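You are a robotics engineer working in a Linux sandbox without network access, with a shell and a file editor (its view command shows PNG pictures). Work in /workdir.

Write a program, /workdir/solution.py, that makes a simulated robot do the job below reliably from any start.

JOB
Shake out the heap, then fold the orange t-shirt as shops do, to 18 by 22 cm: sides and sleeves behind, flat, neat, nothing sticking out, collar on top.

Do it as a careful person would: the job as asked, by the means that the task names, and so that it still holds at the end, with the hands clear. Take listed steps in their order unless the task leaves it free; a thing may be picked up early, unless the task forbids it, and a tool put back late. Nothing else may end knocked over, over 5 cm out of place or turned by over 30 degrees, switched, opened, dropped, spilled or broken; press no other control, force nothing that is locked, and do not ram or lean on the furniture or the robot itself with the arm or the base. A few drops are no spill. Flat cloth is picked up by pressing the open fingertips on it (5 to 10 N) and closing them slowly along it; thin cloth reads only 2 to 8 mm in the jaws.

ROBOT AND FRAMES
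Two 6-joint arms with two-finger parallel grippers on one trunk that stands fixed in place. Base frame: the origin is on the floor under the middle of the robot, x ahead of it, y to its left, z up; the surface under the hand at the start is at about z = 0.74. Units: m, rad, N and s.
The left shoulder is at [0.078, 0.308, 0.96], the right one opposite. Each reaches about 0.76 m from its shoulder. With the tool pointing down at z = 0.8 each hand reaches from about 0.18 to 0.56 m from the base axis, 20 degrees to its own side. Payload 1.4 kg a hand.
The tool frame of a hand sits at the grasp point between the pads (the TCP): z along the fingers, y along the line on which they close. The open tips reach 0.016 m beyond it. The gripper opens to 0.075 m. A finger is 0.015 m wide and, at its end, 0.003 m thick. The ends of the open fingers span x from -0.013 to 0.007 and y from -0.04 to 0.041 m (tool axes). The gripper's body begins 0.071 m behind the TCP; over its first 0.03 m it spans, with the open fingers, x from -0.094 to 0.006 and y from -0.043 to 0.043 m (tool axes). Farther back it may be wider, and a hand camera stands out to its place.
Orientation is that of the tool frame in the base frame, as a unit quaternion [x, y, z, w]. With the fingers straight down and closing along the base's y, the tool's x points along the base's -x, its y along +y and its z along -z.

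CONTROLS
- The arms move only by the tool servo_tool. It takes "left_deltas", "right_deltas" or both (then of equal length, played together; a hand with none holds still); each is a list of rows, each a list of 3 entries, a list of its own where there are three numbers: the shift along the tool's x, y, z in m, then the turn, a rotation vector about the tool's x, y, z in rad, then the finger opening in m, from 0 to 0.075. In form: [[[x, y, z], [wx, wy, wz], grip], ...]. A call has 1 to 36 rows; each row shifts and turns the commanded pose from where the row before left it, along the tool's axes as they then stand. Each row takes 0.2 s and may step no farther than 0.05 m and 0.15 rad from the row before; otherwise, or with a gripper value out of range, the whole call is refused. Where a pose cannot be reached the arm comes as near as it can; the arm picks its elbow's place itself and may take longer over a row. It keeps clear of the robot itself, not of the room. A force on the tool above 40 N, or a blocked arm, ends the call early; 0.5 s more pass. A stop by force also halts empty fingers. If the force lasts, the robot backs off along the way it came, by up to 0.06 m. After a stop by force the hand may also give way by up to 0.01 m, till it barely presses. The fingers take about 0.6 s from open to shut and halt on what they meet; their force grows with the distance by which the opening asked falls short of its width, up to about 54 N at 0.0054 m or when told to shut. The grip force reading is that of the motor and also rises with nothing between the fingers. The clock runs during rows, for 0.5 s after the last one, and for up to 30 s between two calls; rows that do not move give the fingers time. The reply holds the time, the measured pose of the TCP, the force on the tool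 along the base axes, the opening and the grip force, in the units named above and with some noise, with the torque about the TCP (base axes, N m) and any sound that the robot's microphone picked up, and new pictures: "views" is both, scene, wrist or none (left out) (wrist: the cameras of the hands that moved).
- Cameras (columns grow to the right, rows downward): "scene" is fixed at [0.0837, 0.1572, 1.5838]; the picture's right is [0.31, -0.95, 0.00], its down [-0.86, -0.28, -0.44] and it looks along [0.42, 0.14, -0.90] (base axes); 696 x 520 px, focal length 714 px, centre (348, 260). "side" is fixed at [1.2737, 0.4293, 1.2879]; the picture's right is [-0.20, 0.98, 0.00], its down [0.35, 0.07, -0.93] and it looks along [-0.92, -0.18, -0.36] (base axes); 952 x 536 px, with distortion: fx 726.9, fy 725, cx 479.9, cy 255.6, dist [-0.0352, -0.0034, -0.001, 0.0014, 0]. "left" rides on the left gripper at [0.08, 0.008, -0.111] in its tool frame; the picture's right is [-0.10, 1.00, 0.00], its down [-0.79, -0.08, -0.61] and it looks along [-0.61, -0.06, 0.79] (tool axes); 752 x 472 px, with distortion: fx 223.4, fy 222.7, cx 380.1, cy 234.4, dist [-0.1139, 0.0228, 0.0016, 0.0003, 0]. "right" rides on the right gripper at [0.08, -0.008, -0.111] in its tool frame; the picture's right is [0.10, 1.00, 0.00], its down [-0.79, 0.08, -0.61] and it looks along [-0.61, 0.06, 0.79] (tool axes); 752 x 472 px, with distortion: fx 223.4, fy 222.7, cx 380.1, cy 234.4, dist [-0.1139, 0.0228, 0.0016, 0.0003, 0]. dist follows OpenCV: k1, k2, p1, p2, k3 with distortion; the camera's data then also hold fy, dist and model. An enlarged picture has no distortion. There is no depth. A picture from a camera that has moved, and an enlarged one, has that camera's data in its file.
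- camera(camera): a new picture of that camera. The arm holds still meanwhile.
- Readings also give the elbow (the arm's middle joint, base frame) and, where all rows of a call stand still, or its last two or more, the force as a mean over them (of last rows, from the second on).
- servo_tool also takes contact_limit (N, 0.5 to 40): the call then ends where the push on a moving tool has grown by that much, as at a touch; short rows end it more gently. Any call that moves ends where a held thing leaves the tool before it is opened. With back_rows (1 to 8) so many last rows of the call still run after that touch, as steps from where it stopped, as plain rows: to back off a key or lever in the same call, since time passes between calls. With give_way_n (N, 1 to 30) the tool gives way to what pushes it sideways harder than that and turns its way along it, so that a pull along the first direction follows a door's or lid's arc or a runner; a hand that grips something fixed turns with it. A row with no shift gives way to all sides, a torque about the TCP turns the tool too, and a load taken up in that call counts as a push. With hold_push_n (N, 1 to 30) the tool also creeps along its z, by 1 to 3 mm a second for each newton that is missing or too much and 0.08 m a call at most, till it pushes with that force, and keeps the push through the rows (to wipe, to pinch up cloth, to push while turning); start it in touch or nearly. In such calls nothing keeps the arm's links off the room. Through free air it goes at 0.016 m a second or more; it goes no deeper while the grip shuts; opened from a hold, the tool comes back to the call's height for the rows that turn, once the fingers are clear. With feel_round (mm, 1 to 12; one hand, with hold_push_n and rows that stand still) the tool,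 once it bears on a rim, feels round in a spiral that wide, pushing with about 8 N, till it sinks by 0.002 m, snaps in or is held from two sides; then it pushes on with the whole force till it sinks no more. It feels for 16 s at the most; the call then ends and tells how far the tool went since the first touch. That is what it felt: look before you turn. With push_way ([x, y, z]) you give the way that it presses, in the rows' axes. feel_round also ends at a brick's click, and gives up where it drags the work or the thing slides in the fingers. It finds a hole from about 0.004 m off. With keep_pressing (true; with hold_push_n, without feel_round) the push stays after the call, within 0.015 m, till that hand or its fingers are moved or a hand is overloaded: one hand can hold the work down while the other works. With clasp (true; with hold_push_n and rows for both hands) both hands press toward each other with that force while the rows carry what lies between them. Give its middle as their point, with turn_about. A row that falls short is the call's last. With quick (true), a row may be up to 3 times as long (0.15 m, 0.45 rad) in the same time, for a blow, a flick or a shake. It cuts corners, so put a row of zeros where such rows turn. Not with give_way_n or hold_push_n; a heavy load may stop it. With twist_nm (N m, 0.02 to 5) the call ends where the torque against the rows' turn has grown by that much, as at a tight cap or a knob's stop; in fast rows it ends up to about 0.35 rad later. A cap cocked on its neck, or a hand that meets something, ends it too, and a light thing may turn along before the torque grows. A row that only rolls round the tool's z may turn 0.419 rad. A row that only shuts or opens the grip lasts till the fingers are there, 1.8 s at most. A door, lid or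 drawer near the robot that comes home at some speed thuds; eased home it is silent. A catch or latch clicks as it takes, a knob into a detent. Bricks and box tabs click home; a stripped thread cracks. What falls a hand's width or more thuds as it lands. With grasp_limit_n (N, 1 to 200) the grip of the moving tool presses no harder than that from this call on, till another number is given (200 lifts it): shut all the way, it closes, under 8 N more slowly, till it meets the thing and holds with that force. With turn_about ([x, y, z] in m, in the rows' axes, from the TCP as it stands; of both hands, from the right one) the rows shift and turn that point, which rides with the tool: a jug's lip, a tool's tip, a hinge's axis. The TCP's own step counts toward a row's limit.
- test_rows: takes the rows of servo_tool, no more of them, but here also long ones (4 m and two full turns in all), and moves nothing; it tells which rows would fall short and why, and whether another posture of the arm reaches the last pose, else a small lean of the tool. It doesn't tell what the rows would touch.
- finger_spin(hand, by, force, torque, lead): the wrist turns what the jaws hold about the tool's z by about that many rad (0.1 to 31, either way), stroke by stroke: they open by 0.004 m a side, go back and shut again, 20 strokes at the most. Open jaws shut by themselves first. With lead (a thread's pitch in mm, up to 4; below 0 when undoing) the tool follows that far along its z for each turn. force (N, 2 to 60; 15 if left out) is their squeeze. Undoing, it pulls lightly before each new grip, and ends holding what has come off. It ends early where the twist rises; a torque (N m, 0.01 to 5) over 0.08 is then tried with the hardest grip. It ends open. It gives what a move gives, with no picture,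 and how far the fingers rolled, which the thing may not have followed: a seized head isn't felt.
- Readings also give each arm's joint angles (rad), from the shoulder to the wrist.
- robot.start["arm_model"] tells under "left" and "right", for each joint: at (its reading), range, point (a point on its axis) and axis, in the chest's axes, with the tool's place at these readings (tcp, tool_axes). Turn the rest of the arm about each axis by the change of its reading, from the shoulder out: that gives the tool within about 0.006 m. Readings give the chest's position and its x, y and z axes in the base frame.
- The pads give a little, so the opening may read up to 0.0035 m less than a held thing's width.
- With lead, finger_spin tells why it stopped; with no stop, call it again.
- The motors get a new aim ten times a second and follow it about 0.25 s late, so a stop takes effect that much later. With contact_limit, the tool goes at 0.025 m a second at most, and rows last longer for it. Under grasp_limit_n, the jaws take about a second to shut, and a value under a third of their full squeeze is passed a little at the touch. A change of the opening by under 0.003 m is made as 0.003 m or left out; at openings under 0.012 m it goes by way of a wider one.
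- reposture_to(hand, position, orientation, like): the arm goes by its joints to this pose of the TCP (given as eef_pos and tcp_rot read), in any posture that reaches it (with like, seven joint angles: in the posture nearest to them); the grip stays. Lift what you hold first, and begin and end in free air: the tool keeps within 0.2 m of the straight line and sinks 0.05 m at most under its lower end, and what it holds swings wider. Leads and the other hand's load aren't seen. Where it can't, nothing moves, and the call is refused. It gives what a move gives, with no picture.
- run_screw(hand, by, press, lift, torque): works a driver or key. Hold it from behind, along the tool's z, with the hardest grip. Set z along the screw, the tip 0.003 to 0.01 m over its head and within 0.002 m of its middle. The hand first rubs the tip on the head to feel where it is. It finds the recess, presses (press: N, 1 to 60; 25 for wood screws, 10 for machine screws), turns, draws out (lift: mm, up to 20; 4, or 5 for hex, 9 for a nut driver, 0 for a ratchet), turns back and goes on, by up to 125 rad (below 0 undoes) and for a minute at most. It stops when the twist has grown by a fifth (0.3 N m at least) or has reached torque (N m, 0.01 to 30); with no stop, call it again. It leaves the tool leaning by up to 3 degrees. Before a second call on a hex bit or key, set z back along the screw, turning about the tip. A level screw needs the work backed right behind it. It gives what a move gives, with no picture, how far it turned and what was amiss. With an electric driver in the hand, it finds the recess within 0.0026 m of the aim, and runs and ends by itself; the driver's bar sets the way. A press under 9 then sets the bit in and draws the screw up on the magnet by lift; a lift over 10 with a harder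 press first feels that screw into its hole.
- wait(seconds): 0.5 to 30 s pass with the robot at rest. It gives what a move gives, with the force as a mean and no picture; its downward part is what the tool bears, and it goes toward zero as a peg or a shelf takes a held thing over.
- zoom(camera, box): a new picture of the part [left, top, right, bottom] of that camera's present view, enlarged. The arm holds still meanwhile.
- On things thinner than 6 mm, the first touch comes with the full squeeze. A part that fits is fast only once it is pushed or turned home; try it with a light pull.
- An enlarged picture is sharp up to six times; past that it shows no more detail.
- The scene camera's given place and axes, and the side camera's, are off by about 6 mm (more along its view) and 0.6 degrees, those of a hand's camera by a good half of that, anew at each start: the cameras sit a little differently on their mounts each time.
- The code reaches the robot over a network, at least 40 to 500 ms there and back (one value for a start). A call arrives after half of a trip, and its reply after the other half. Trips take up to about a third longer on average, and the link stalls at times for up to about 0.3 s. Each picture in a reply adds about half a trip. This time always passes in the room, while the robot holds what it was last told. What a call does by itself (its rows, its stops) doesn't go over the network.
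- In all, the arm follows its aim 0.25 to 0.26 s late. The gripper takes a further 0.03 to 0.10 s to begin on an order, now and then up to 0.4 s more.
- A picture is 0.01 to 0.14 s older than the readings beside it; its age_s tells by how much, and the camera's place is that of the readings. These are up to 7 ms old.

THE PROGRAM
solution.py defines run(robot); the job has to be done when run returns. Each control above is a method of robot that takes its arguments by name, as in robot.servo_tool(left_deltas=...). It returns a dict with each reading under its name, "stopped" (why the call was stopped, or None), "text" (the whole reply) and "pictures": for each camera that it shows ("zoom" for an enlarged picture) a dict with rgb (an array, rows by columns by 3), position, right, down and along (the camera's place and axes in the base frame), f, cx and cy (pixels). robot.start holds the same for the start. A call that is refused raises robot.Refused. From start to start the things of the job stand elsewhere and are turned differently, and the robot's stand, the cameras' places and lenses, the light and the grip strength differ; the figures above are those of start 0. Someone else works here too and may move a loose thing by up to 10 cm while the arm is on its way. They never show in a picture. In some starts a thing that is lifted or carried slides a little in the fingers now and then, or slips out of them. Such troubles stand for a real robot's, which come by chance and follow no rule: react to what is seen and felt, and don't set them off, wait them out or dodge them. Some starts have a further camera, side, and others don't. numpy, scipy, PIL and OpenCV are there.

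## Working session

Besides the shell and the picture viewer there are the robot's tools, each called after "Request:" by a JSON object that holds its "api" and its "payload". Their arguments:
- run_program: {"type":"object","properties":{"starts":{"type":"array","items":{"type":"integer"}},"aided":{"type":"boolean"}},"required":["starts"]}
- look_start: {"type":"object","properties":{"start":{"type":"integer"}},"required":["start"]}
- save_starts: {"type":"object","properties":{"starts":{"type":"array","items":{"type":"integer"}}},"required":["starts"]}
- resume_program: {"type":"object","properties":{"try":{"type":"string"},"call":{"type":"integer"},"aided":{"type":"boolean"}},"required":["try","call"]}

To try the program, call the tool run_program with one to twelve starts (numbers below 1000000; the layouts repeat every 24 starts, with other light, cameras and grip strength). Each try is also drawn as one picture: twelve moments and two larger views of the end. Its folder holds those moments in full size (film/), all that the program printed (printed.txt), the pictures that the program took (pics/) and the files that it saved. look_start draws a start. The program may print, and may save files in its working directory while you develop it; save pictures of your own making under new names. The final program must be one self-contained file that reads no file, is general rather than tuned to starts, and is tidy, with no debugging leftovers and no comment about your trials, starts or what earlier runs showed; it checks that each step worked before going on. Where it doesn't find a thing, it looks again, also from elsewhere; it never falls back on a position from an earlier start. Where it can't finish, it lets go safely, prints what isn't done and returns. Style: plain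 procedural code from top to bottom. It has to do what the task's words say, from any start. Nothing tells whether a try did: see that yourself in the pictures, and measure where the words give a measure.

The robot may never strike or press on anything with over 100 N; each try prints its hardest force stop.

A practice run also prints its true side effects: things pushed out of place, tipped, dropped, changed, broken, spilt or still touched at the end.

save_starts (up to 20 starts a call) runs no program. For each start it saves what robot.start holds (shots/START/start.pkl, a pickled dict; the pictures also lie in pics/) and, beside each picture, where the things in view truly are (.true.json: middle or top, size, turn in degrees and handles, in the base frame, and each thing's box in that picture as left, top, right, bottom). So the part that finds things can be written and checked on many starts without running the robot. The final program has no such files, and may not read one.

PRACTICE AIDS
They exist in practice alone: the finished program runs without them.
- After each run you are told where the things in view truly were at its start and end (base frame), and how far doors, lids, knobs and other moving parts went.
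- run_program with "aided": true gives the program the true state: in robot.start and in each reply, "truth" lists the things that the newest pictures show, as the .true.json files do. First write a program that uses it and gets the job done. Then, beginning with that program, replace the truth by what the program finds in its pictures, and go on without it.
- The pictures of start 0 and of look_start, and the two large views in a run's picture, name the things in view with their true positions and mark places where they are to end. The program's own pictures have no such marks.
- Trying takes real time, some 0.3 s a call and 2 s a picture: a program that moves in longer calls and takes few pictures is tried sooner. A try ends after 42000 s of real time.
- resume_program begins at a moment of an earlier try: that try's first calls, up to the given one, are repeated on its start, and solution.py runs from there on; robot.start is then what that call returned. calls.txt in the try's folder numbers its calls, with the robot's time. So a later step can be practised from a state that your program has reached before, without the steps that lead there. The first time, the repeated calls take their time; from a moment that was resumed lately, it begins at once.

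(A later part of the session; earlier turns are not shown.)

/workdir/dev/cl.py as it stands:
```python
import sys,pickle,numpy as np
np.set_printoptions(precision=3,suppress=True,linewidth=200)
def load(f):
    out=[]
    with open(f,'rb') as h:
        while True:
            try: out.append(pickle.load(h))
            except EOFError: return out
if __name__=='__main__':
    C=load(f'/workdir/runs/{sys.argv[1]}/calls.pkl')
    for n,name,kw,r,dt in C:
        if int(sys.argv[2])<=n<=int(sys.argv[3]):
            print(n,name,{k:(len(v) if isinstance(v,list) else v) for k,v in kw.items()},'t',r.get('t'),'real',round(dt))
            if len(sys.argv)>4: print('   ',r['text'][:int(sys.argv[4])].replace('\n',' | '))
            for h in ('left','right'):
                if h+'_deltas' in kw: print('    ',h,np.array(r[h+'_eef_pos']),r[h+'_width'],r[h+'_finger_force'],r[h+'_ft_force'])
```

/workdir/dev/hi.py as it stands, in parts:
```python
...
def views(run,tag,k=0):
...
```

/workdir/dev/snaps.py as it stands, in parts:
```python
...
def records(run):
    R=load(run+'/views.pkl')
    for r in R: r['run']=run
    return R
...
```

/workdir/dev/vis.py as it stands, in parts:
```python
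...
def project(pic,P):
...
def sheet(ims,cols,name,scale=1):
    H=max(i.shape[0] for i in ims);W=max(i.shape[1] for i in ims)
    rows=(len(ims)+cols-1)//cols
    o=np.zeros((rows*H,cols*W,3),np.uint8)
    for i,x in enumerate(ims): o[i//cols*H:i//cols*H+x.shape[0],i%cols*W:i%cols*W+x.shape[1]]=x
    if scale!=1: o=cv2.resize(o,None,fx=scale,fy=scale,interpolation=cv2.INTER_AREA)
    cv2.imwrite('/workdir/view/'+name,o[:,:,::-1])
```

View /workdir/view/a.png

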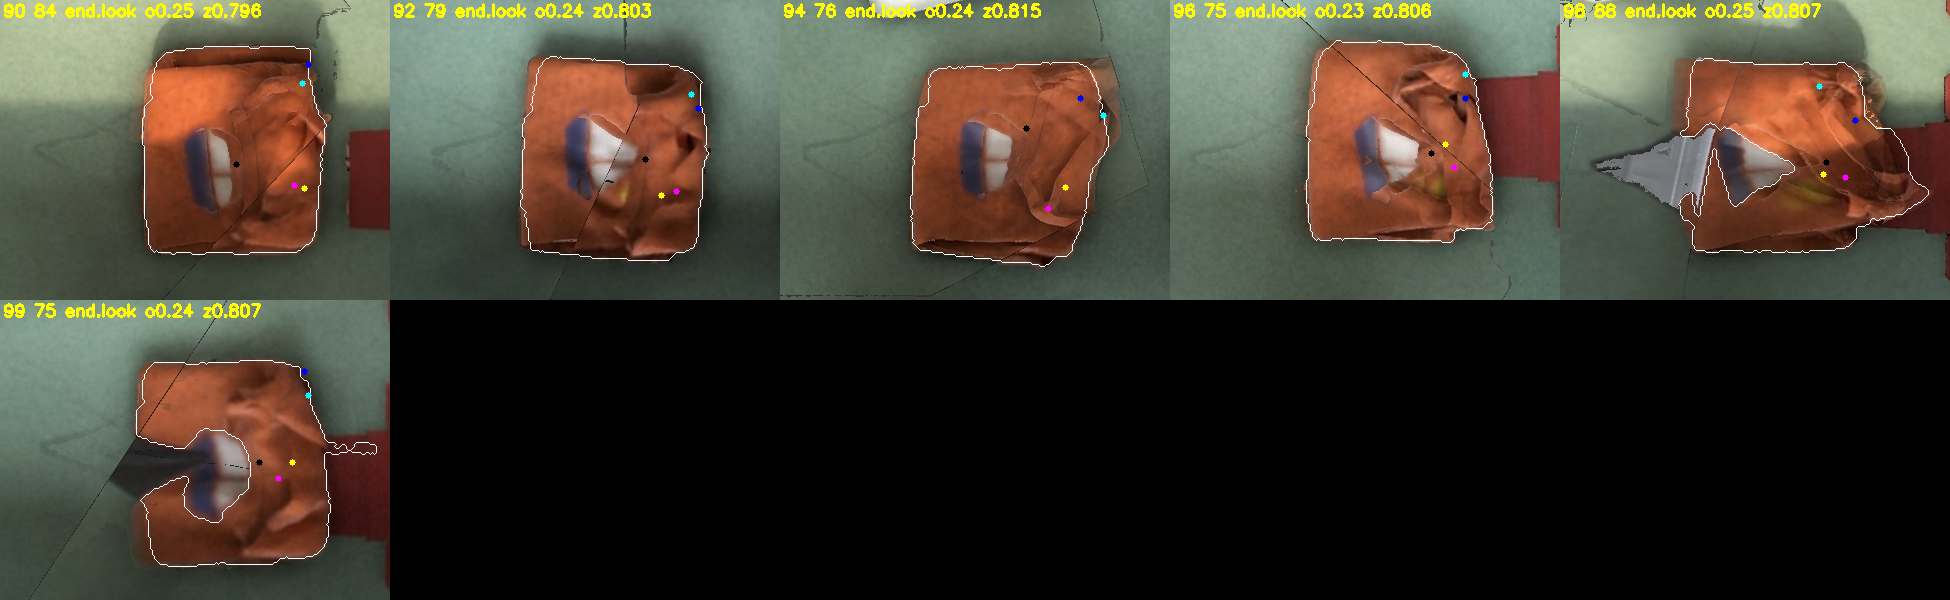

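View /workdir/runs/017_start90/film.png

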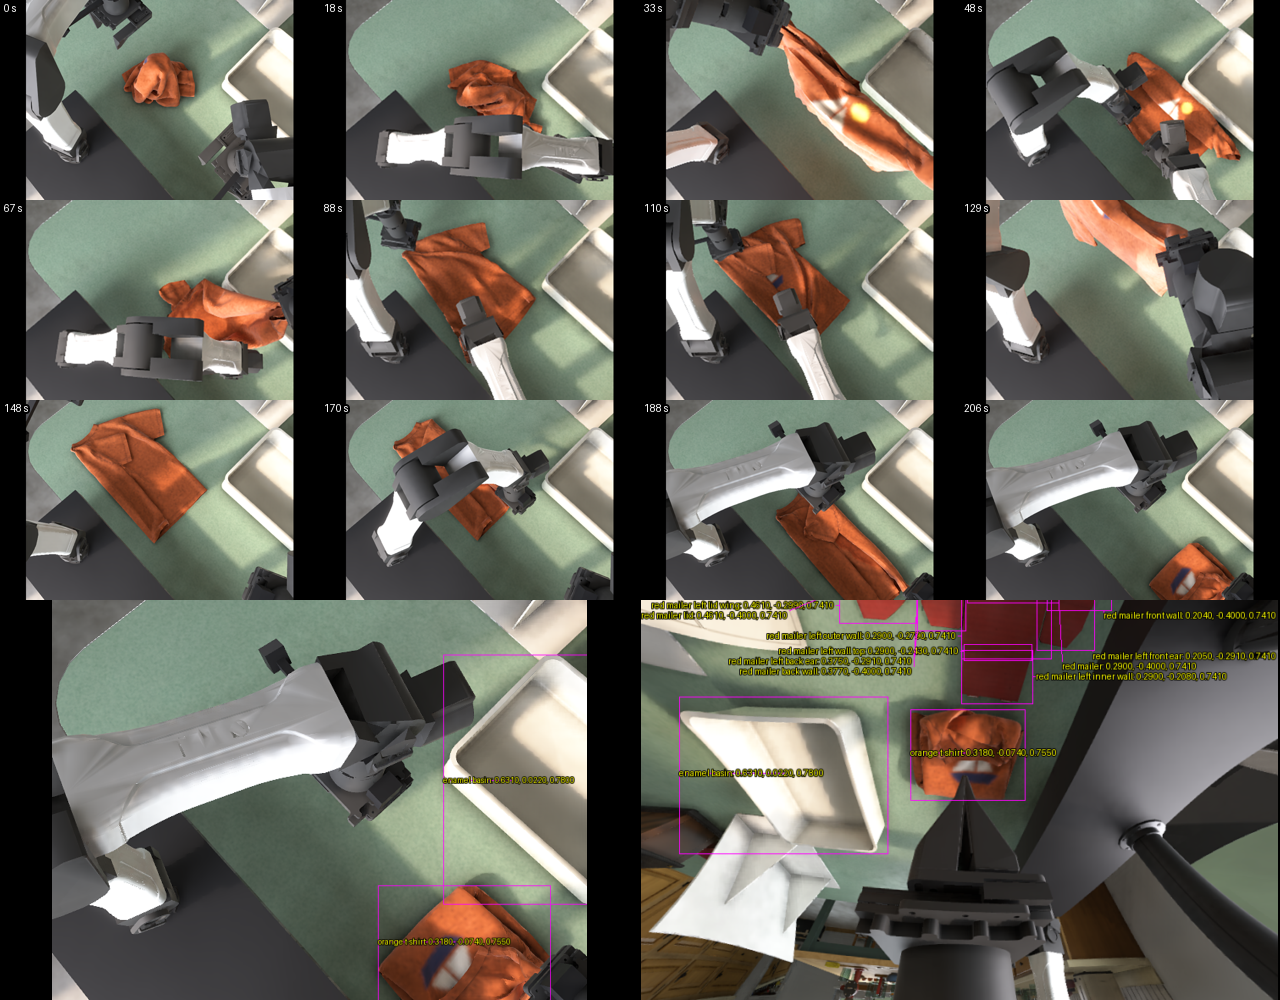

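```bash
cd /workdir/dev; python - <<'E'
import glob,snaps,cv2,numpy as np
from vis import sheet
ims=[]
for n in (90,92,96):
    R=snaps.records(f'/workdir/runs/017_start{n}')
    for r in R:
        if r['tag'] in('half.over','end.look'):
            for v in snaps.views(r):
                im=v['rgb']
                if v['camera']=='scene':
                    c=snaps.core.project(v,np.array([[0.32,-0.05,0.78]]))[0].astype(int); x=min(c[0],696-130); im=cv2.resize(im[c[1]-110:c[1]+100,x-130:x+130],None,fx=1.5,fy=1.5)
                elif r['tag']=='end.look' and v['camera']=='right': continue
                else: im=im[60:375,180:570] if r['tag']=='half.over' else im[157:472,180:570]
                im=cv2.resize(im,(390,315)); cv2.putText(im,f"{n} {r['tag']} {v['camera']}",(3,16),0,0.55,(255,255,0),2); ims.append(im)
sheet(ims,5,'a.png',1)
E
```

```text
(no output)
```

View /workdir/view/a.png

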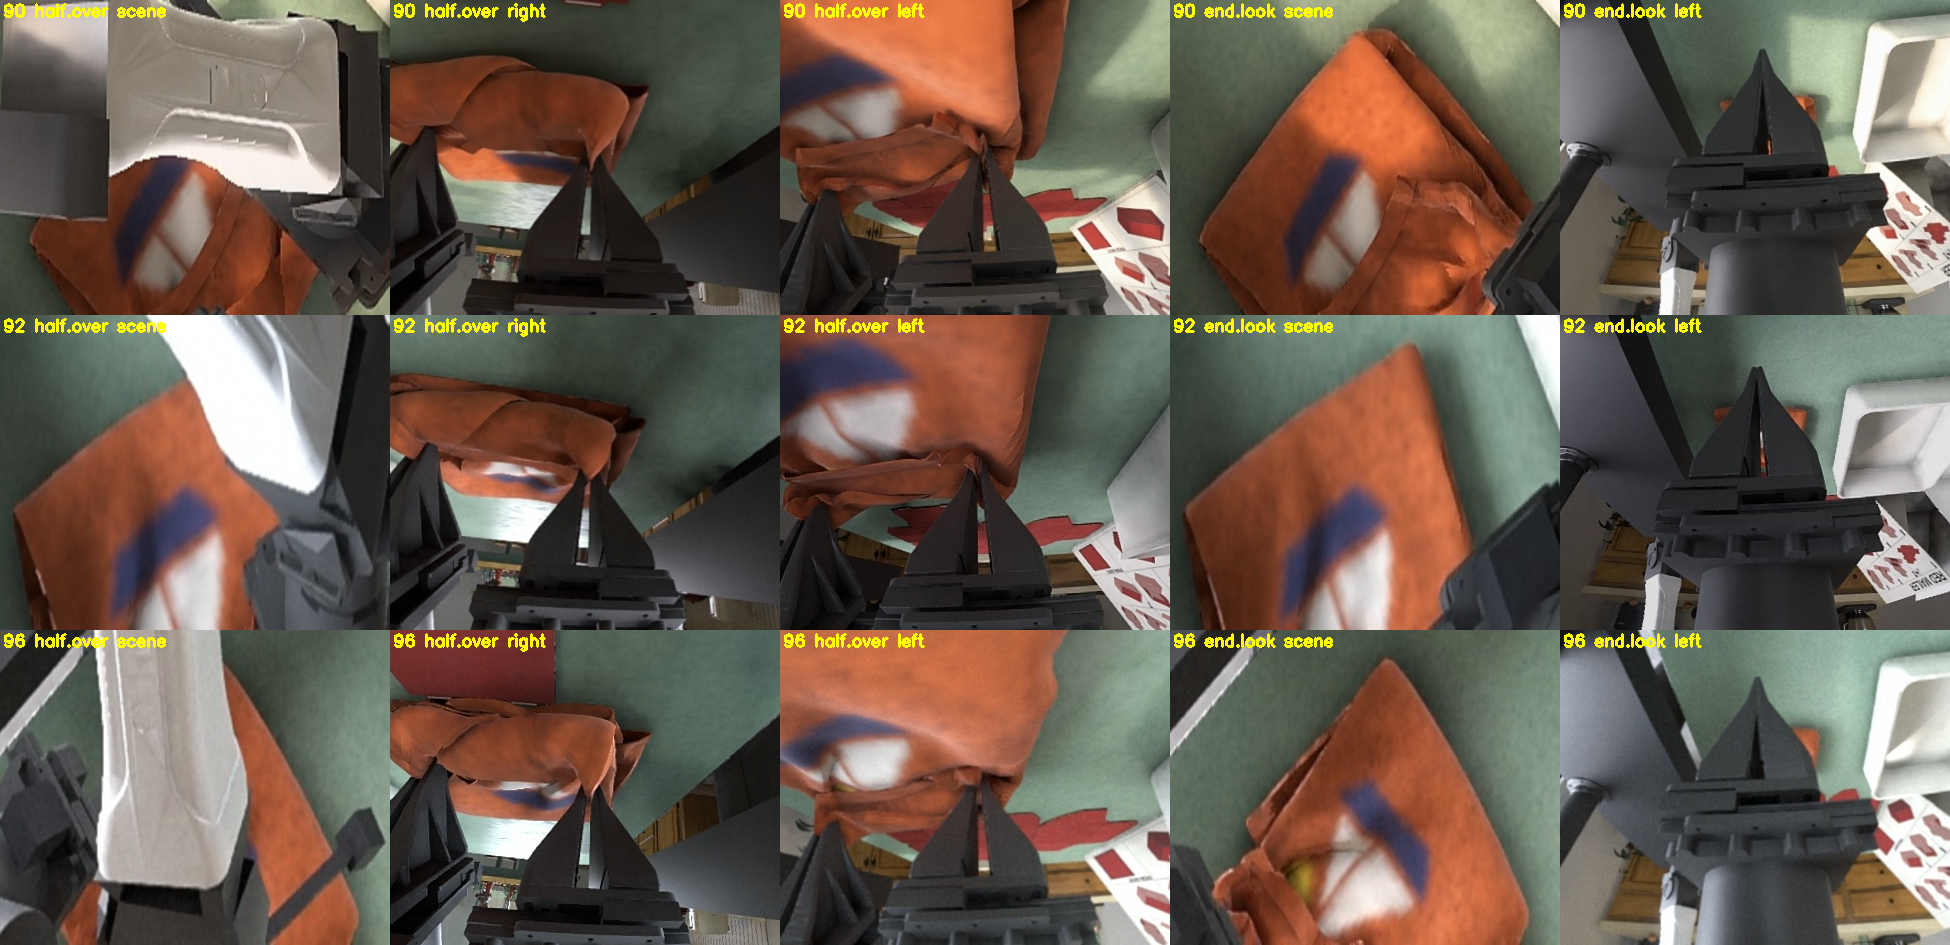

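```bash
cd /workdir/runs; grep -H "END" 01[0-5]*/log.txt 00*/log.txt 2>/dev/null | cut -c1-250; for r in 89 91 93; do echo == $r; tail -n 400 017_start$r/log.txt | grep -B6 -m1 SETBACK | cut -c1-220; done; cd ../dev; python cl.py 017_start93 34 35 700; python cl.py 017_start91 86 86 600;  python cl.py 017_start95 119 119 500; python snaps.py a.png 6 0.8 '017_start*' 'flat\.look' 0.14 0.64 0.02 0.72
```

```text
010_start41/log.txt:[89 t242.9] END [0.217 0.228] 0.916 0.788
010_start47/log.txt:[81 t216.3] END [0.234 0.21 ] 0.8562 0.796
== 89
[78 t196.8] strip [ 0.4   -0.034] 106 0.3359
[79 t200.1]   pinch left [0.401 0.275] moved [-3.758 -1.05 ] agreed 69.0 shift [ 2.432 -1.22   1.895]
[79 t200.1]   pinch right [0.25  0.249] moved [-0.456 -0.127] agreed 33.0 shift [ 3.029 -1.331 -5.81 ]
[80 t204.2]   closed left bite 0.028 0.009 head -74 tilt 0.52 off 0 lag [-0.312 -4.748 16.297] 13.7 w 0.0028 50.4
[80 t204.2]   closed right bite 0.028 0.009 head 106 tilt 0.52 off 0 lag [ 8.823 16.508 27.672] 4.8 w 0.0031 49.0
[81 t204.2] SHORT right hand out of reach, approached as far as the arm can: row 5 (row 5: the arm would meet the other arm; short by 0.024 m and 0.0 rad)
[81 t206.1] SETBACK a hand fell short of its aim
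== 91
[83 t190.2] strip [ 0.325 -0.136] 93 0.4326
[84 t192.9]   pinch left [0.384 0.258] moved [-5.776 -0.307] agreed 46.0 shift [ 2.789 -5.567  0.767]
[84 t192.9]   pinch right [0.228 0.259] moved [0.37 0.02] agreed 27.0 shift [-4.306  2.191  1.744]
[85 t196.4]   closed left bite 0.028 0.009 head -87 tilt 0.52 off 0 lag [-3.043 -4.542 16.651] 13.6 w 0.0033 52.9
[85 t196.4]   closed right bite 0.028 0.009 head 93 tilt 0.52 off 0 lag [ 6.75  17.483 29.082] 6.3 w 0.0022 53.4
[86 t196.4] SHORT 
[86 t198.0] SETBACK a hand fell short of its aim
== 93
[28 t59.8]   settled open 0.13 top 1.286 [ 0.29  -0.011  1.255  0.324  0.264  1.276  0.305  0.26   0.942  0.311 -0.021  0.93   0.313  0.114  0.884]
[29 t63.0] hem [(1, 0.007), (0, 0.041)] 0.2704 open 0.49 top 0.963 [ 0.464 -0.008  0.951  0.5    0.257  0.956  0.335  0.291  0.757  0.322 -0.049  0.747  0.284  0.117  0.754]
[31 t67.6]   pinch left [ 0.314 -0.034] moved [26.533 14.495] agreed 53.0 shift [-0.977 -3.438 -7.187]
[32 t70.6]   closed left bite 0.028 0.009 head -36 tilt 0.12 off 0 lag [ 3.121 -2.775 13.886] 6.2 w 0.0029 56.5
[33 t72.1] place [0.325 0.13 ] 89.9544 0.0001
[34 t72.1] SHORT 
[34 t73.0] SETBACK a hand fell short of its aim
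34 servo_tool {'views': 'none', 'left_deltas': 12, 'right_deltas': 12} t 73.0 real 15
    t: 73.0 | left_eef_pos: [0.3448, 0.0323, 0.8625] | left_tcp_rot: [0.294, 0.955, 0.007, 0.049] | left_ft_force: [0.2, -1.3, 0.0] | left_wrist_torque: [0.02, -0.03, 0.01] | left_width: 0.0027 | left_finger_force: 56.8 | left_joint angles: [0.761, 0.614, 0.0, 1.477, 0.969, 1.627, 0.161] | left_elbow: [0.1849, 0.1808, 1.176] | left hand out of reach, approached as far as the arm can: row 1 (row 1: the arm would meet the other arm; short by 0.047 m and 0.017 rad) | right_eef_pos: [0.4996, -0.0001, 0.9643] | right_tcp_rot: [-0.598, 0.766, 0.088, 0.22] | right_ft_force: [0.0, -0.3, -0.4] | right_wrist_torque: [0.04, -0.03, 0.02] | right_width: 0.0025 | right_finger_force: 56.5 | right_joint angles: [0.586, 0.834, 0.0, 0.731, 1.14
     left [0.345 0.032 0.863] 0.0027 56.8 [0.2, -1.3, 0.0]
     right [ 0.5   -0.     0.964] 0.0025 56.5 [0.0, -0.3, -0.4]
35 servo_tool {'views': 'none', 'left_deltas': 12, 'right_deltas': 12} t 73.8 real 15
    t: 73.8 | left_eef_pos: [0.3447, 0.0329, 0.8634] | left_tcp_rot: [0.294, 0.955, 0.007, 0.049] | left_ft_force: [1.6, -1.4, -0.9] | left_wrist_torque: [0.0, -0.03, 0.0] | left_width: 0.0027 | left_finger_force: 56.5 | left_joint angles: [0.759, 0.611, 0.0, 1.478, 0.969, 1.627, 0.161] | left_elbow: [0.1839, 0.1821, 1.1759] | left hand out of reach, approached as far as the arm can: row 1 (row 1: the arm would meet the other arm; short by 0.037 m and 0.017 rad) | right_eef_pos: [0.4997, -0.0002, 0.9642] | right_tcp_rot: [-0.598, 0.766, 0.088, 0.22] | right_ft_force: [0.3, -0.5, -0.4] | right_wrist_torque: [0.05, 0.0, 0.03] | right_width: 0.0025 | right_finger_force: 56.8 | right_joint angles: [0.586, 0.834, 0.0, 0.731, 1.14, 
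     left [0.345 0.033 0.863] 0.0027 56.5 [1.6, -1.4, -0.9]
     right [ 0.5   -0.     0.964] 0.0025 56.8 [0.3, -0.5, -0.4]
86 servo_tool {'views': 'both', 'left_deltas': 20, 'right_deltas': 20} t 198.0 real 60
    t: 198.0 | left_eef_pos: [0.3476, 0.2333, 0.8459] | left_tcp_rot: [0.646, 0.716, -0.189, 0.187] | left_ft_force: [-1.8, 1.3, -1.0] | left_wrist_torque: [-0.01, -0.01, -0.04] | left_width: 0.0033 | left_finger_force: 53.0 | left_joint angles: [0.066, 0.19, 0.0, 2.182, 0.703, 1.035, -1.384] | left_elbow: [0.1297, 0.295, 1.2191] | left hand out of reach, approached as far as the arm can: row 5 (row 5: the arm would meet the other arm; short by 0.019 m and 0.0 rad) | right_eef_pos: [0.2564, 0.2154, 0.8432] | right_tcp_rot: [0.72, -0.651, -0.179, -0.161] | right_ft_force: [0.1, 1.5, -0.2] | right_wrist_torque: [0.02, 0.01, 
     left [0.348 0.233 0.846] 0.0033 53.0 [-1.8, 1.3, -1.0]
     right [0.256 0.215 0.843] 0.0022 53.2 [0.1, 1.5, -0.2]
119 servo_tool {'views': 'none', 'quick': True, 'left_deltas': 9, 'right_deltas': 9} t 287.1 real 43
    t: 287.1 | left_eef_pos: [0.3961, 0.5107, 1.1478] | left_tcp_rot: [0.187, 0.915, 0.214, 0.287] | left_ft_force: [-2.7, -1.1, -5.3] | left_wrist_torque: [-0.01, 0.04, -0.05] | left_width: 0.0022 | left_finger_force: 54.1 | left_joint angles: [-0.489, 0.056, 0.0, 1.248, 1.107, 1.538, -0.878] | left_elbow: [0.0912, 0.316, 1.224] | right_eef_pos: [0.4101, 0.1904, 1.1244] | right_tcp_rot: [-0.455, 0.698, 0.206, 0.513] | right_ft_force: [-3.4, -5.3, -5.8] | right_wrist_torque: [0.16, 0.03, -0.05] | right_width: 0.0019 | right_fi
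     left [0.396 0.511 1.148] 0.0022 54.1 [-2.7, -1.1, -5.3]
     right [0.41  0.19  1.124] 0.0019 53.9 [-3.4, -5.3, -5.8]
```

View /workdir/view/a.png

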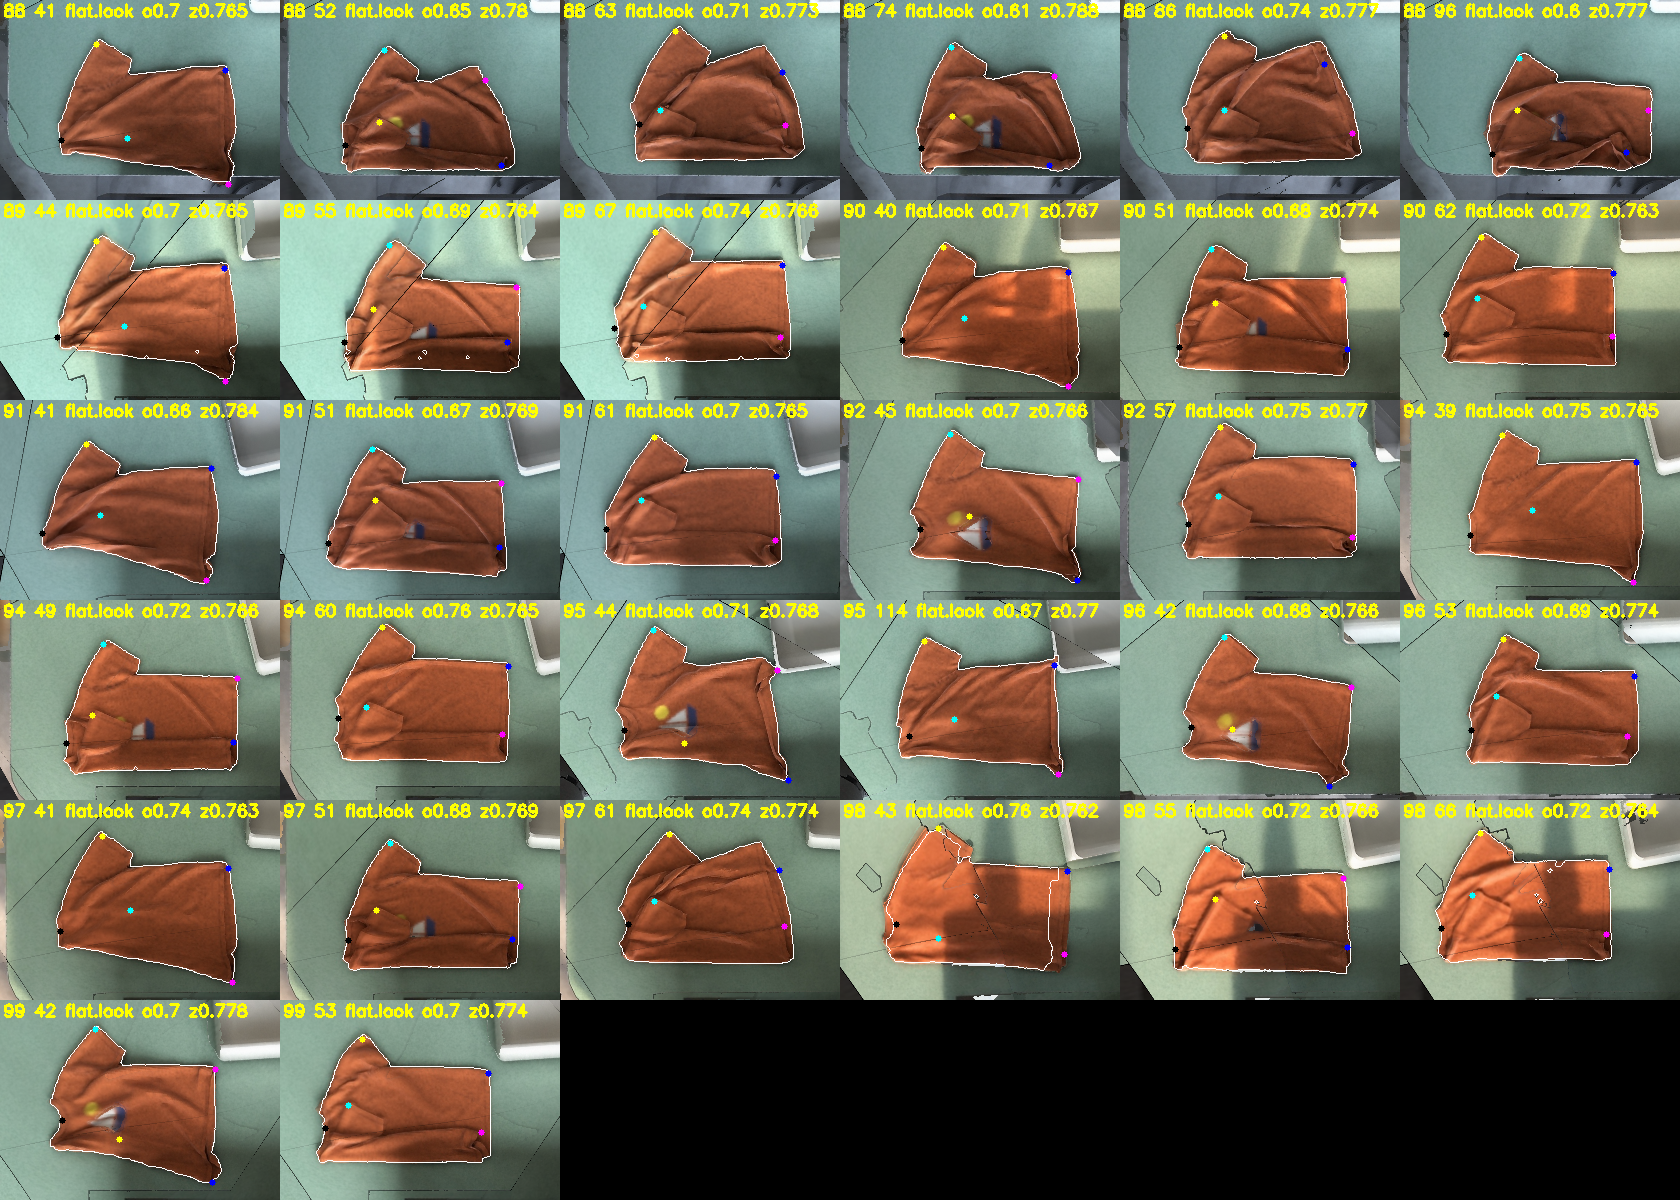

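```bash
cd /workdir/dev; wc -l core.py hands.py job.py devlog.py; cat core.py
```

```text
  382 core.py
  246 hands.py
  498 job.py
   52 devlog.py
 1178 total
"""Shakes out a heaped t-shirt and folds it as shops do. Lengths are in m, in the base frame."""
from itertools import product

import cv2
import numpy as np
from scipy.ndimage import distance_transform_edt
from scipy.spatial.distance import cdist
from scipy.spatial.transform import Rotation

HANDS = ("left", "right")
ARM_BASE = {"left": np.array([0.06, 0.3]), "right": np.array([0.06, -0.3])}
TABLE = 0.74
FINGERTIP = 0.016
UP = np.array([0.0, 0.0, 1.0])

CELL = 0.002
GRID_ORIGIN = np.array([0.04, -0.40])
GRID_SHAPE = (400, 660)
GRID = GRID_ORIGIN + CELL * np.stack(np.indices(GRID_SHAPE), -1)

aim = {}      # hand -> the commanded position, orientation and opening
reading = {}  # the newest readings
droop = {}    # hand -> how far it truly is turned from its reading, in the wrist's axes
shift = {}    # hand -> how far it truly is from its reading, near the table
cast = {}     # camera -> the table's tint in its pictures
table = {}    # the map of the table's speckle, and where the table is free


class Setback(Exception):
    """A step did not work; the shirt has to be looked at and taken up anew."""


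def unit(vector):
    return vector / np.linalg.norm(vector)


def direction(angle):
    return np.array([np.cos(angle), np.sin(angle)])


def angle_of(vector):
    return np.arctan2(vector[1], vector[0])


def turn(vector):
    return Rotation.from_rotvec(vector).as_matrix()


def at(xy, z):
    return np.array([xy[0], xy[1], z])


# ---------------------------------------------------------------- arms

def facing(heading, tilt=0.0):
    """Fingers down, closing across the heading, their tips tilted toward it."""
    return Rotation.from_euler("ZY", [heading, np.pi - tilt]).as_matrix()


def wrist_angles(hand, position, orientation):
    """The tool's pitch in the arm's plane, its lean out of that plane, and its roll."""
    x, y, z = orientation.T
    out = at(unit((position - 0.166 * z - 0.044 * x)[:2] - ARM_BASE[hand]), 0)
    pitch = np.arctan2(z @ out, -z[2])
    back = -out * np.cos(pitch) - UP * np.sin(pitch)
    return np.array([pitch, np.arcsin(z @ np.cross(UP, out)), np.arctan2(-back @ y, back @ x)])


def tool_axes(hand, position, pitch, lean, roll):
    """The orientation that these wrist angles give at this position."""
    span = position[:2] - ARM_BASE[hand]
    aside = 0.166 * np.sin(lean) + 0.044 * np.sin(roll) * np.cos(lean)
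    azimuth = angle_of(span) - np.arcsin(np.clip(aside / np.linalg.norm(span), -1, 1))
    return Rotation.from_euler("ZY", [azimuth, np.pi - pitch]).as_matrix() @ \
        Rotation.from_euler("XZ", [-lean, roll]).as_matrix()


def reach_margin(hand, position, pitch, lean, roll):
    """Above zero where the arm reaches the pose; the pitch may be an array."""
    aside = 0.166 * np.sin(lean) + 0.044 * np.sin(roll) * np.cos(lean)
    along = 0.074 + 0.166 * np.cos(lean) - 0.044 * np.sin(roll) * np.sin(lean)
    back = 0.044 * np.cos(roll)
    radius = np.sqrt(max(np.sum((position[:2] - ARM_BASE[hand]) ** 2) - aside ** 2, 0))
    out = radius - along * np.sin(pitch) + back * np.cos(pitch) - 0.02
    up = position[2] + along * np.cos(pitch) + back * np.sin(pitch) - 0.96
    stretch = np.hypot(out, up)
    upper, fore, d = 0.264, 0.2522, np.clip(stretch, 0.02, 0.516)
    shoulder = np.arctan2(out, up) - np.arccos((upper ** 2 + d ** 2 - fore ** 2) / (2 * upper * d))
    elbow = np.pi + 0.24 - np.arccos((upper ** 2 + fore ** 2 - d ** 2) / (2 * upper * fore))
    wrist = np.pi - pitch - shoulder - elbow
    return np.min([(0.504 - stretch) * 10, 1.49 - abs(wrist), 3.0 - elbow, 2.0 - shoulder, shoulder + 1.45], 0)


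def reachable(hand, position, angles):
    """These wrist angles, with the pitch changed as little as the arm needs to get there."""
    pitches = angles[0] + np.array(sorted(np.arange(-95, 96) * 0.02, key=abs))
    margins = reach_margin(hand, position, pitches, *angles[1:])
    return np.array([pitches[np.argmax(np.minimum(margins, 0))], angles[1], np.clip(angles[2], -2.0, 2.0)])


def path_to(hand, start, goal, fractions):
    """Reachable poses along the straight line from one aim to the next."""
    first = wrist_angles(hand, *start[:2])
    last = reachable(hand, goal[0], wrist_angles(hand, *goal[:2]))
    poses = []
    for f in fractions:
        position = start[0] + f * (goal[0] - start[0])
        angles = reachable(hand, position, first + f * (last - first))
        poses.append((position, tool_axes(hand, position, *angles), start[2] + f * (goal[2] - start[2])))
    return poses


def rows_through(poses):
    """The rows of servo_tool that lead through these poses."""
    return [[(a[1].T @ (b[0] - a[0])).tolist(), Rotation.from_matrix(a[1].T @ b[1]).as_rotvec().tolist(),
             float(np.clip(b[2], 0, 0.075))] for a, b in zip(poses, poses[1:])]


def to(position=None, orientation=None, opening=None):
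    """A hand's next aim; what is left out stays."""
    return None if position is None else np.array(position, float), orientation, opening


def take_readings(reply):
    reading.update({key: value for key, value in reply.items() if key != "pictures"})


def measured(hand):
    return np.array(reading[hand + "_eef_pos"]), Rotation.from_quat(reading[hand + "_tcp_rot"]).as_matrix()


def move(robot, *waypoints, step=0.048, views="none", lag=0.04, **options):
    """Moves through waypoints, each {hand: to(...)}, and gives the last reply's pictures."""
    hands = [hand for hand in HANDS if any(hand in waypoint for waypoint in waypoints)]
    poses = {hand: [aim[hand]] for hand in hands}
    widest_turn = 0.44 if options.get("quick") else 0.147
    for waypoint in waypoints:
        starts = {hand: poses[hand][-1] for hand in hands}
        goals = {hand: [old if new is None else new for old, new in zip(starts[hand], waypoint.get(hand, to()))]
                 for hand in hands}
        count = max(1, *(int(np.linalg.norm(goals[h][0] - starts[h][0]) / step + 0.99) for h in hands))
        for _ in range(8):
            legs = {h: path_to(h, starts[h], goals[h], np.arange(1, count + 1) / count) for h in hands}
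            widest = max(np.linalg.norm(row[1]) for h in hands for row in rows_through([starts[h]] + legs[h]))
            if widest < widest_turn:
                break
            count = int(count * min(widest / widest_turn, 4) + 1)
        for hand in hands:
            poses[hand] += legs[hand]
    rows = {hand: rows_through(poses[hand]) for hand in hands}
    total = len(rows[hands[0]])
    for first in range(0, total, 36):
        last = min(first + 36, total)
        reply = robot.servo_tool(views=views if last == total else "none", **options,
                                 **{hand + "_deltas": rows[hand][first:last] for hand in hands})
        take_readings(reply)
        aim.update({hand: poses[hand][last] for hand in hands})
        astray = max(np.linalg.norm(measured(hand)[0] - aim[hand][0]) for hand in hands)
        if reply["stopped"] or astray > lag:
            aim.update({hand: measured(hand) + aim[hand][2:] for hand in hands})
            raise Setback(reply["stopped"] or "a hand fell short of its aim")
    return reply["pictures"]


# ---------------------------------------------------------------- pictures

def project(view, points):
    """The pixels at which a view shows these points; far outside it for points that it can't show."""
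    local = (points - view["position"]).astype(np.float32) @ view["axes"].astype(np.float32)
    depth = np.maximum(local[..., 2], 1e-3)
    x, y = local[..., 0] / depth, local[..., 1] / depth
    r2 = np.minimum(x * x + y * y, 6)
    k1, k2, p1, p2, k3 = map(float, view.get("dist", np.zeros(5)))
    radial = 1 + r2 * (k1 + r2 * (k2 + r2 * k3))
    u = view["cx"] + view["f"] * (x * radial + 2 * p1 * x * y + p2 * (r2 + 2 * x * x))
    v = view["cy"] + view.get("fy", view["f"]) * (y * radial + p1 * (r2 + 2 * y * y) + 2 * p2 * x * y)
    return np.stack([np.where(r2 < 6, u, -1e3), v], -1) - 0.5


def place_view(view, error):
    """Puts a view's camera where it truly is: turned about its pivot and shifted by the six errors."""
    rotation = turn(error[:3])
    view["error"] = error
    view["axes"] = rotation @ view["read_axes"]
    view["position"] = view["pivot"] + rotation @ (view["read_position"] - view["pivot"]) + error[3:]


def tints_of(image):
    """How magenta and how warm each pixel is, and the logarithm of its brightness."""
    red, green, blue = cv2.split(np.log(image.astype(np.float32) + 3))
    return cv2.merge([red + blue - 2 * green, red - blue]), np.maximum(red, green)


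def table_tint(camera, image):
    """The tint that the green table has in this camera."""
    tints, light = tints_of(cv2.blur(image, (4, 4))[::6, ::6])
    tints = tints[light > 3.8]
    if camera not in cast:
        cast[camera] = np.median(tints[tints[:, 0] < np.percentile(tints[:, 0], 25)], 0)
    for _ in range(3):
        alike = tints[np.linalg.norm(tints - cast[camera], axis=1) < 0.12]
        if len(alike) > 800:
            cast[camera] = np.median(alike, 0)
    return cast[camera]


def new_view(camera, picture):
    """A picture with its camera's place as far as it is known so far."""
    view = dict(picture, camera=camera, table_tint=table_tint(camera, picture["rgb"]),
                read_position=np.array(picture["position"]),
                read_axes=np.array([picture[key] for key in ("right", "down", "along")]).T)
    if camera in HANDS:
        view["pivot"], orientation = measured(camera)
        view["wrist"] = wrist_axes(camera, view["pivot"], orientation)
        view["doubt"] = np.array([0.06] * 3 + [0.005] * 3)
        place_view(view, np.r_[view["wrist"] @ droop[camera], 0, 0, 0])
    else:
        view["pivot"] = view["read_position"]
        view["doubt"] = np.array([0.01] * 3 + [0.007] * 3)
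        place_view(view, table.get("scene_error", np.zeros(6)))
    return view


def wrist_axes(hand, position, orientation):
    """The tool's axes without its roll."""
    return orientation @ turn([0, 0, -wrist_angles(hand, position, orientation)[2]])


def from_above(view, height=0.0):
    """The view's picture laid on the grid, for things of this height."""
    coarse = GRID[1::4, 1::4] + CELL / 2
    pixels = project(view, np.dstack([coarse, np.full(coarse.shape[:2], TABLE + height)]))
    pixels = cv2.resize(pixels.astype(np.float32), GRID_SHAPE[::-1])
    return cv2.remap(view["rgb"], pixels, None, cv2.INTER_LINEAR)


def disc(radius):
    return cv2.getStructuringElement(cv2.MORPH_ELLIPSE, (2 * round(radius / CELL) + 1,) * 2)


def shaped(mask, operation, radius):
    return cv2.morphologyEx(mask.astype(np.uint8), operation, disc(radius)) > 0


def colours(view, height=0.0):
    """Masks, on the grid, of the bare table and of the orange cloth."""
    tints, light = tints_of(cv2.GaussianBlur(from_above(view, height), (0, 0), 0.7))
    magenta, warmth = cv2.split(tints - view["table_tint"])
    bare = (abs(magenta) < 0.15) & (abs(warmth) < 0.3) & (light > 3.3)
    return bare, (warmth > 0.55) & (magenta > 0.05) & (magenta < np.minimum(0.82 * warmth, 0.85)) & (light > 3.3)


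def speckle(view):
    """The table's fine texture in this view, and how much each cell of it is worth."""
    image = from_above(view)
    bare = shaped(shaped(colours(view)[0], cv2.MORPH_CLOSE, 0.002), cv2.MORPH_ERODE, 0.006).astype(np.float32)
    light = np.log(image.sum(2, dtype=np.float32) + 10)
    ground = cv2.GaussianBlur(light * bare, (0, 0), 3) / (cv2.GaussianBlur(bare, (0, 0), 3) + 1e-6)
    texture = np.clip(cv2.GaussianBlur(light, (0, 0), 0.8) - ground, -0.03, 0.03) * bare
    height = view["position"][2] - TABLE
    pixel = (np.sum((GRID - view["position"][:2]) ** 2, -1) + height ** 2) / height / view["f"]
    return texture, (bare * (pixel < 0.006) / (1 + (pixel / CELL) ** 4)).astype(np.float32)


def matches(first, second, search):
    """Pairs of points at which two speckle maps show the same spot of the table."""
    half, reach = 14, round(search / CELL)
    cover = [cv2.blur((worth > 0).astype(np.float32), (2 * half + 1,) * 2) for _, worth in (first, second)]
    edge, pairs = half + reach, []
    spots = np.argwhere(((cover[0] > 0.9) & (cover[1] > 0.7))[edge:-edge:14, edge:-edge:14]) * 14 + edge
    for i, j in spots[::len(spots) // 120 + 1]:
        score = cv2.matchTemplate(second[0][i - edge:i + edge + 1, j - edge:j + edge + 1],
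                                  first[0][i - half:i + half + 1, j - half:j + half + 1], cv2.TM_CCOEFF_NORMED)
        _, best, _, (b, a) = cv2.minMaxLoc(score)
        if best > 0.28 + 3 * search and 0 < a < 2 * reach and 0 < b < 2 * reach:
            before, after = score[[a - 1, a], [b, b - 1]], score[[a + 1, a], [b, b + 1]]
            peak = (after - before) / (2 * (2 * best - before - after) + 1e-9)
            pairs.append([GRID[i, j], GRID[i, j] + CELL * (peak + (a - reach, b - reach))])
    return np.array(pairs).reshape(-1, 2, 2)


def on_table(view, rays):
    """Where rays of a view meet the table, and how these points move with its six errors."""
    rays = rays @ view["axes"].T
    points = view["position"] + rays * (TABLE - view["position"][2]) / rays[:, 2:]
    arms = points - view["pivot"] - view["error"][3:]
    motion = np.stack([np.cross(axis, arms) for axis in np.eye(3)] + [arms * 0 + axis for axis in np.eye(3)], -1)
    return points[:, :2], motion[:, :2] - (rays[:, :2] / rays[:, 2:])[..., None] * motion[:, 2:]


def rays_to(view, points):
    return (np.c_[points, np.full(len(points), TABLE)] - view["position"]) @ view["axes"]


def align(views, search):
    """Corrects the cameras' places so that the table's speckle agrees with the map, or else among the views."""
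    maps = [speckle(view) for view in views]
    if "texture" in table:
        known = (table["texture"] / (table["worth"] + 1e-6), table["worth"])
        links = [(a, None, matches(maps[a], known, search)) for a in range(len(views))]
    else:
        links = [(a, b, matches(maps[a], maps[b], search)) for a in range(len(views)) for b in range(a)]
    links = [(a, b, rays_to(views[a], pairs[:, 0]), pairs[:, 1] if b is None else rays_to(views[b], pairs[:, 1]))
             for a, b, pairs in links if len(pairs) > 4]
    prior = np.concatenate([view["doubt"] for view in views]) ** -2.0
    for tolerance in np.geomspace(search / 2, 0.001, 8):
        normal, gradient = np.diag(prior), prior * np.concatenate([view["error"] for view in views])
        agreed = np.zeros(len(views))
        for a, b, rays, other in links:
            slope = np.zeros((len(rays), 2, len(views), 6))
            points, slope[:, :, a] = on_table(views[a], rays)
            if b is not None:
                other, motion = on_table(views[b], other)
                slope[:, :, b] = -motion
            gaps = points - other
            trust = 1 / (1 + np.sum(gaps ** 2, 1) / tolerance ** 2)
            agreed[[a, a if b is None else b]] += np.sum(trust > 0.3)
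            slope = slope.reshape(gaps.size, -1)
            weighted = slope.T * np.repeat(trust, 2) / 0.002 ** 2
            normal, gradient = normal + weighted @ slope, gradient + weighted @ gaps.ravel()
        for view, change in zip(views, np.linalg.solve(normal, gradient).reshape(-1, 6)):
            place_view(view, view["error"] - change)
    for view, count in zip(views, agreed):
        view["agreed"] = count


def remember(view):
    """Adds an aligned view to the map of the table and to what is known of its camera."""
    texture, worth = speckle(view)
    table["texture"] = table.get("texture", 0) + texture * worth
    table["worth"] = table.get("worth", 0) + worth
    if view["camera"] in HANDS:
        droop[view["camera"]] = view["wrist"].T @ view["error"][:3]
    else:
        table["scene_error"] = view["error"]


def views_of(pictures):
    """The pictures of a reply, each with its camera's true place."""
    views = []
    for camera, picture in pictures.items():
        view = new_view(camera, picture)
        if camera in HANDS:
            guess = view["error"]
            align([view], 0.02)
            if view["agreed"] >= 8:
                remember(view)
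            else:
                place_view(view, guess)
        views.append(view)
    return views


def shirt_mask(views, height=0.003):
    """The shirt's outline from above: what some view shows orange and none shows bare, its print filled in."""
    seen = [colours(view, height) for view in views]
    bare = np.any([shaped(masks[0], cv2.MORPH_OPEN, 0.002) for masks in seen], 0)
    cloth = np.any([masks[1] for masks in seen], 0) & ~bare & table["top"]
    outlines = cv2.findContours(shaped(cloth, cv2.MORPH_OPEN, 0.002).astype(np.uint8), cv2.RETR_EXTERNAL,
                                cv2.CHAIN_APPROX_SIMPLE)[0]
    mask = np.zeros(GRID_SHAPE, np.uint8)
    if outlines:
        cv2.drawContours(mask, [max(outlines, key=cv2.contourArea)], 0, 1, -1)
    return (mask > 0) & ~bare


def chart_table(views):
    """Aligns the first views with each other and notes where the table is."""
    for search in (0.05, 0.014, 0.008):
        align(views, search)
    for view in views:
        remember(view)
    hull = cv2.convexHull(cv2.findNonZero((table["worth"] > 0.05).astype(np.uint8)))
    table["top"] = shaped(cv2.fillConvexPoly(np.zeros(GRID_SHAPE, np.uint8), hull, 1), cv2.MORPH_DILATE, 0.02)


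def chart_room(views, mask):
    """Notes where no other thing stands; the parts that the arms may hide stay as the first views showed them."""
    bare = shaped(np.any([colours(view)[0] for view in views], 0), cv2.MORPH_OPEN, 0.01)
    free = shaped(bare | shaped(mask, cv2.MORPH_DILATE, 0.02), cv2.MORPH_CLOSE, 0.03)
    free = table["free"] = np.where((GRID[..., 0] > 0.4) & (GRID[..., 1] > -0.08), free, table.get("free", free))
    table["room"] = CELL * (distance_transform_edt(free) - distance_transform_edt(~free))
```

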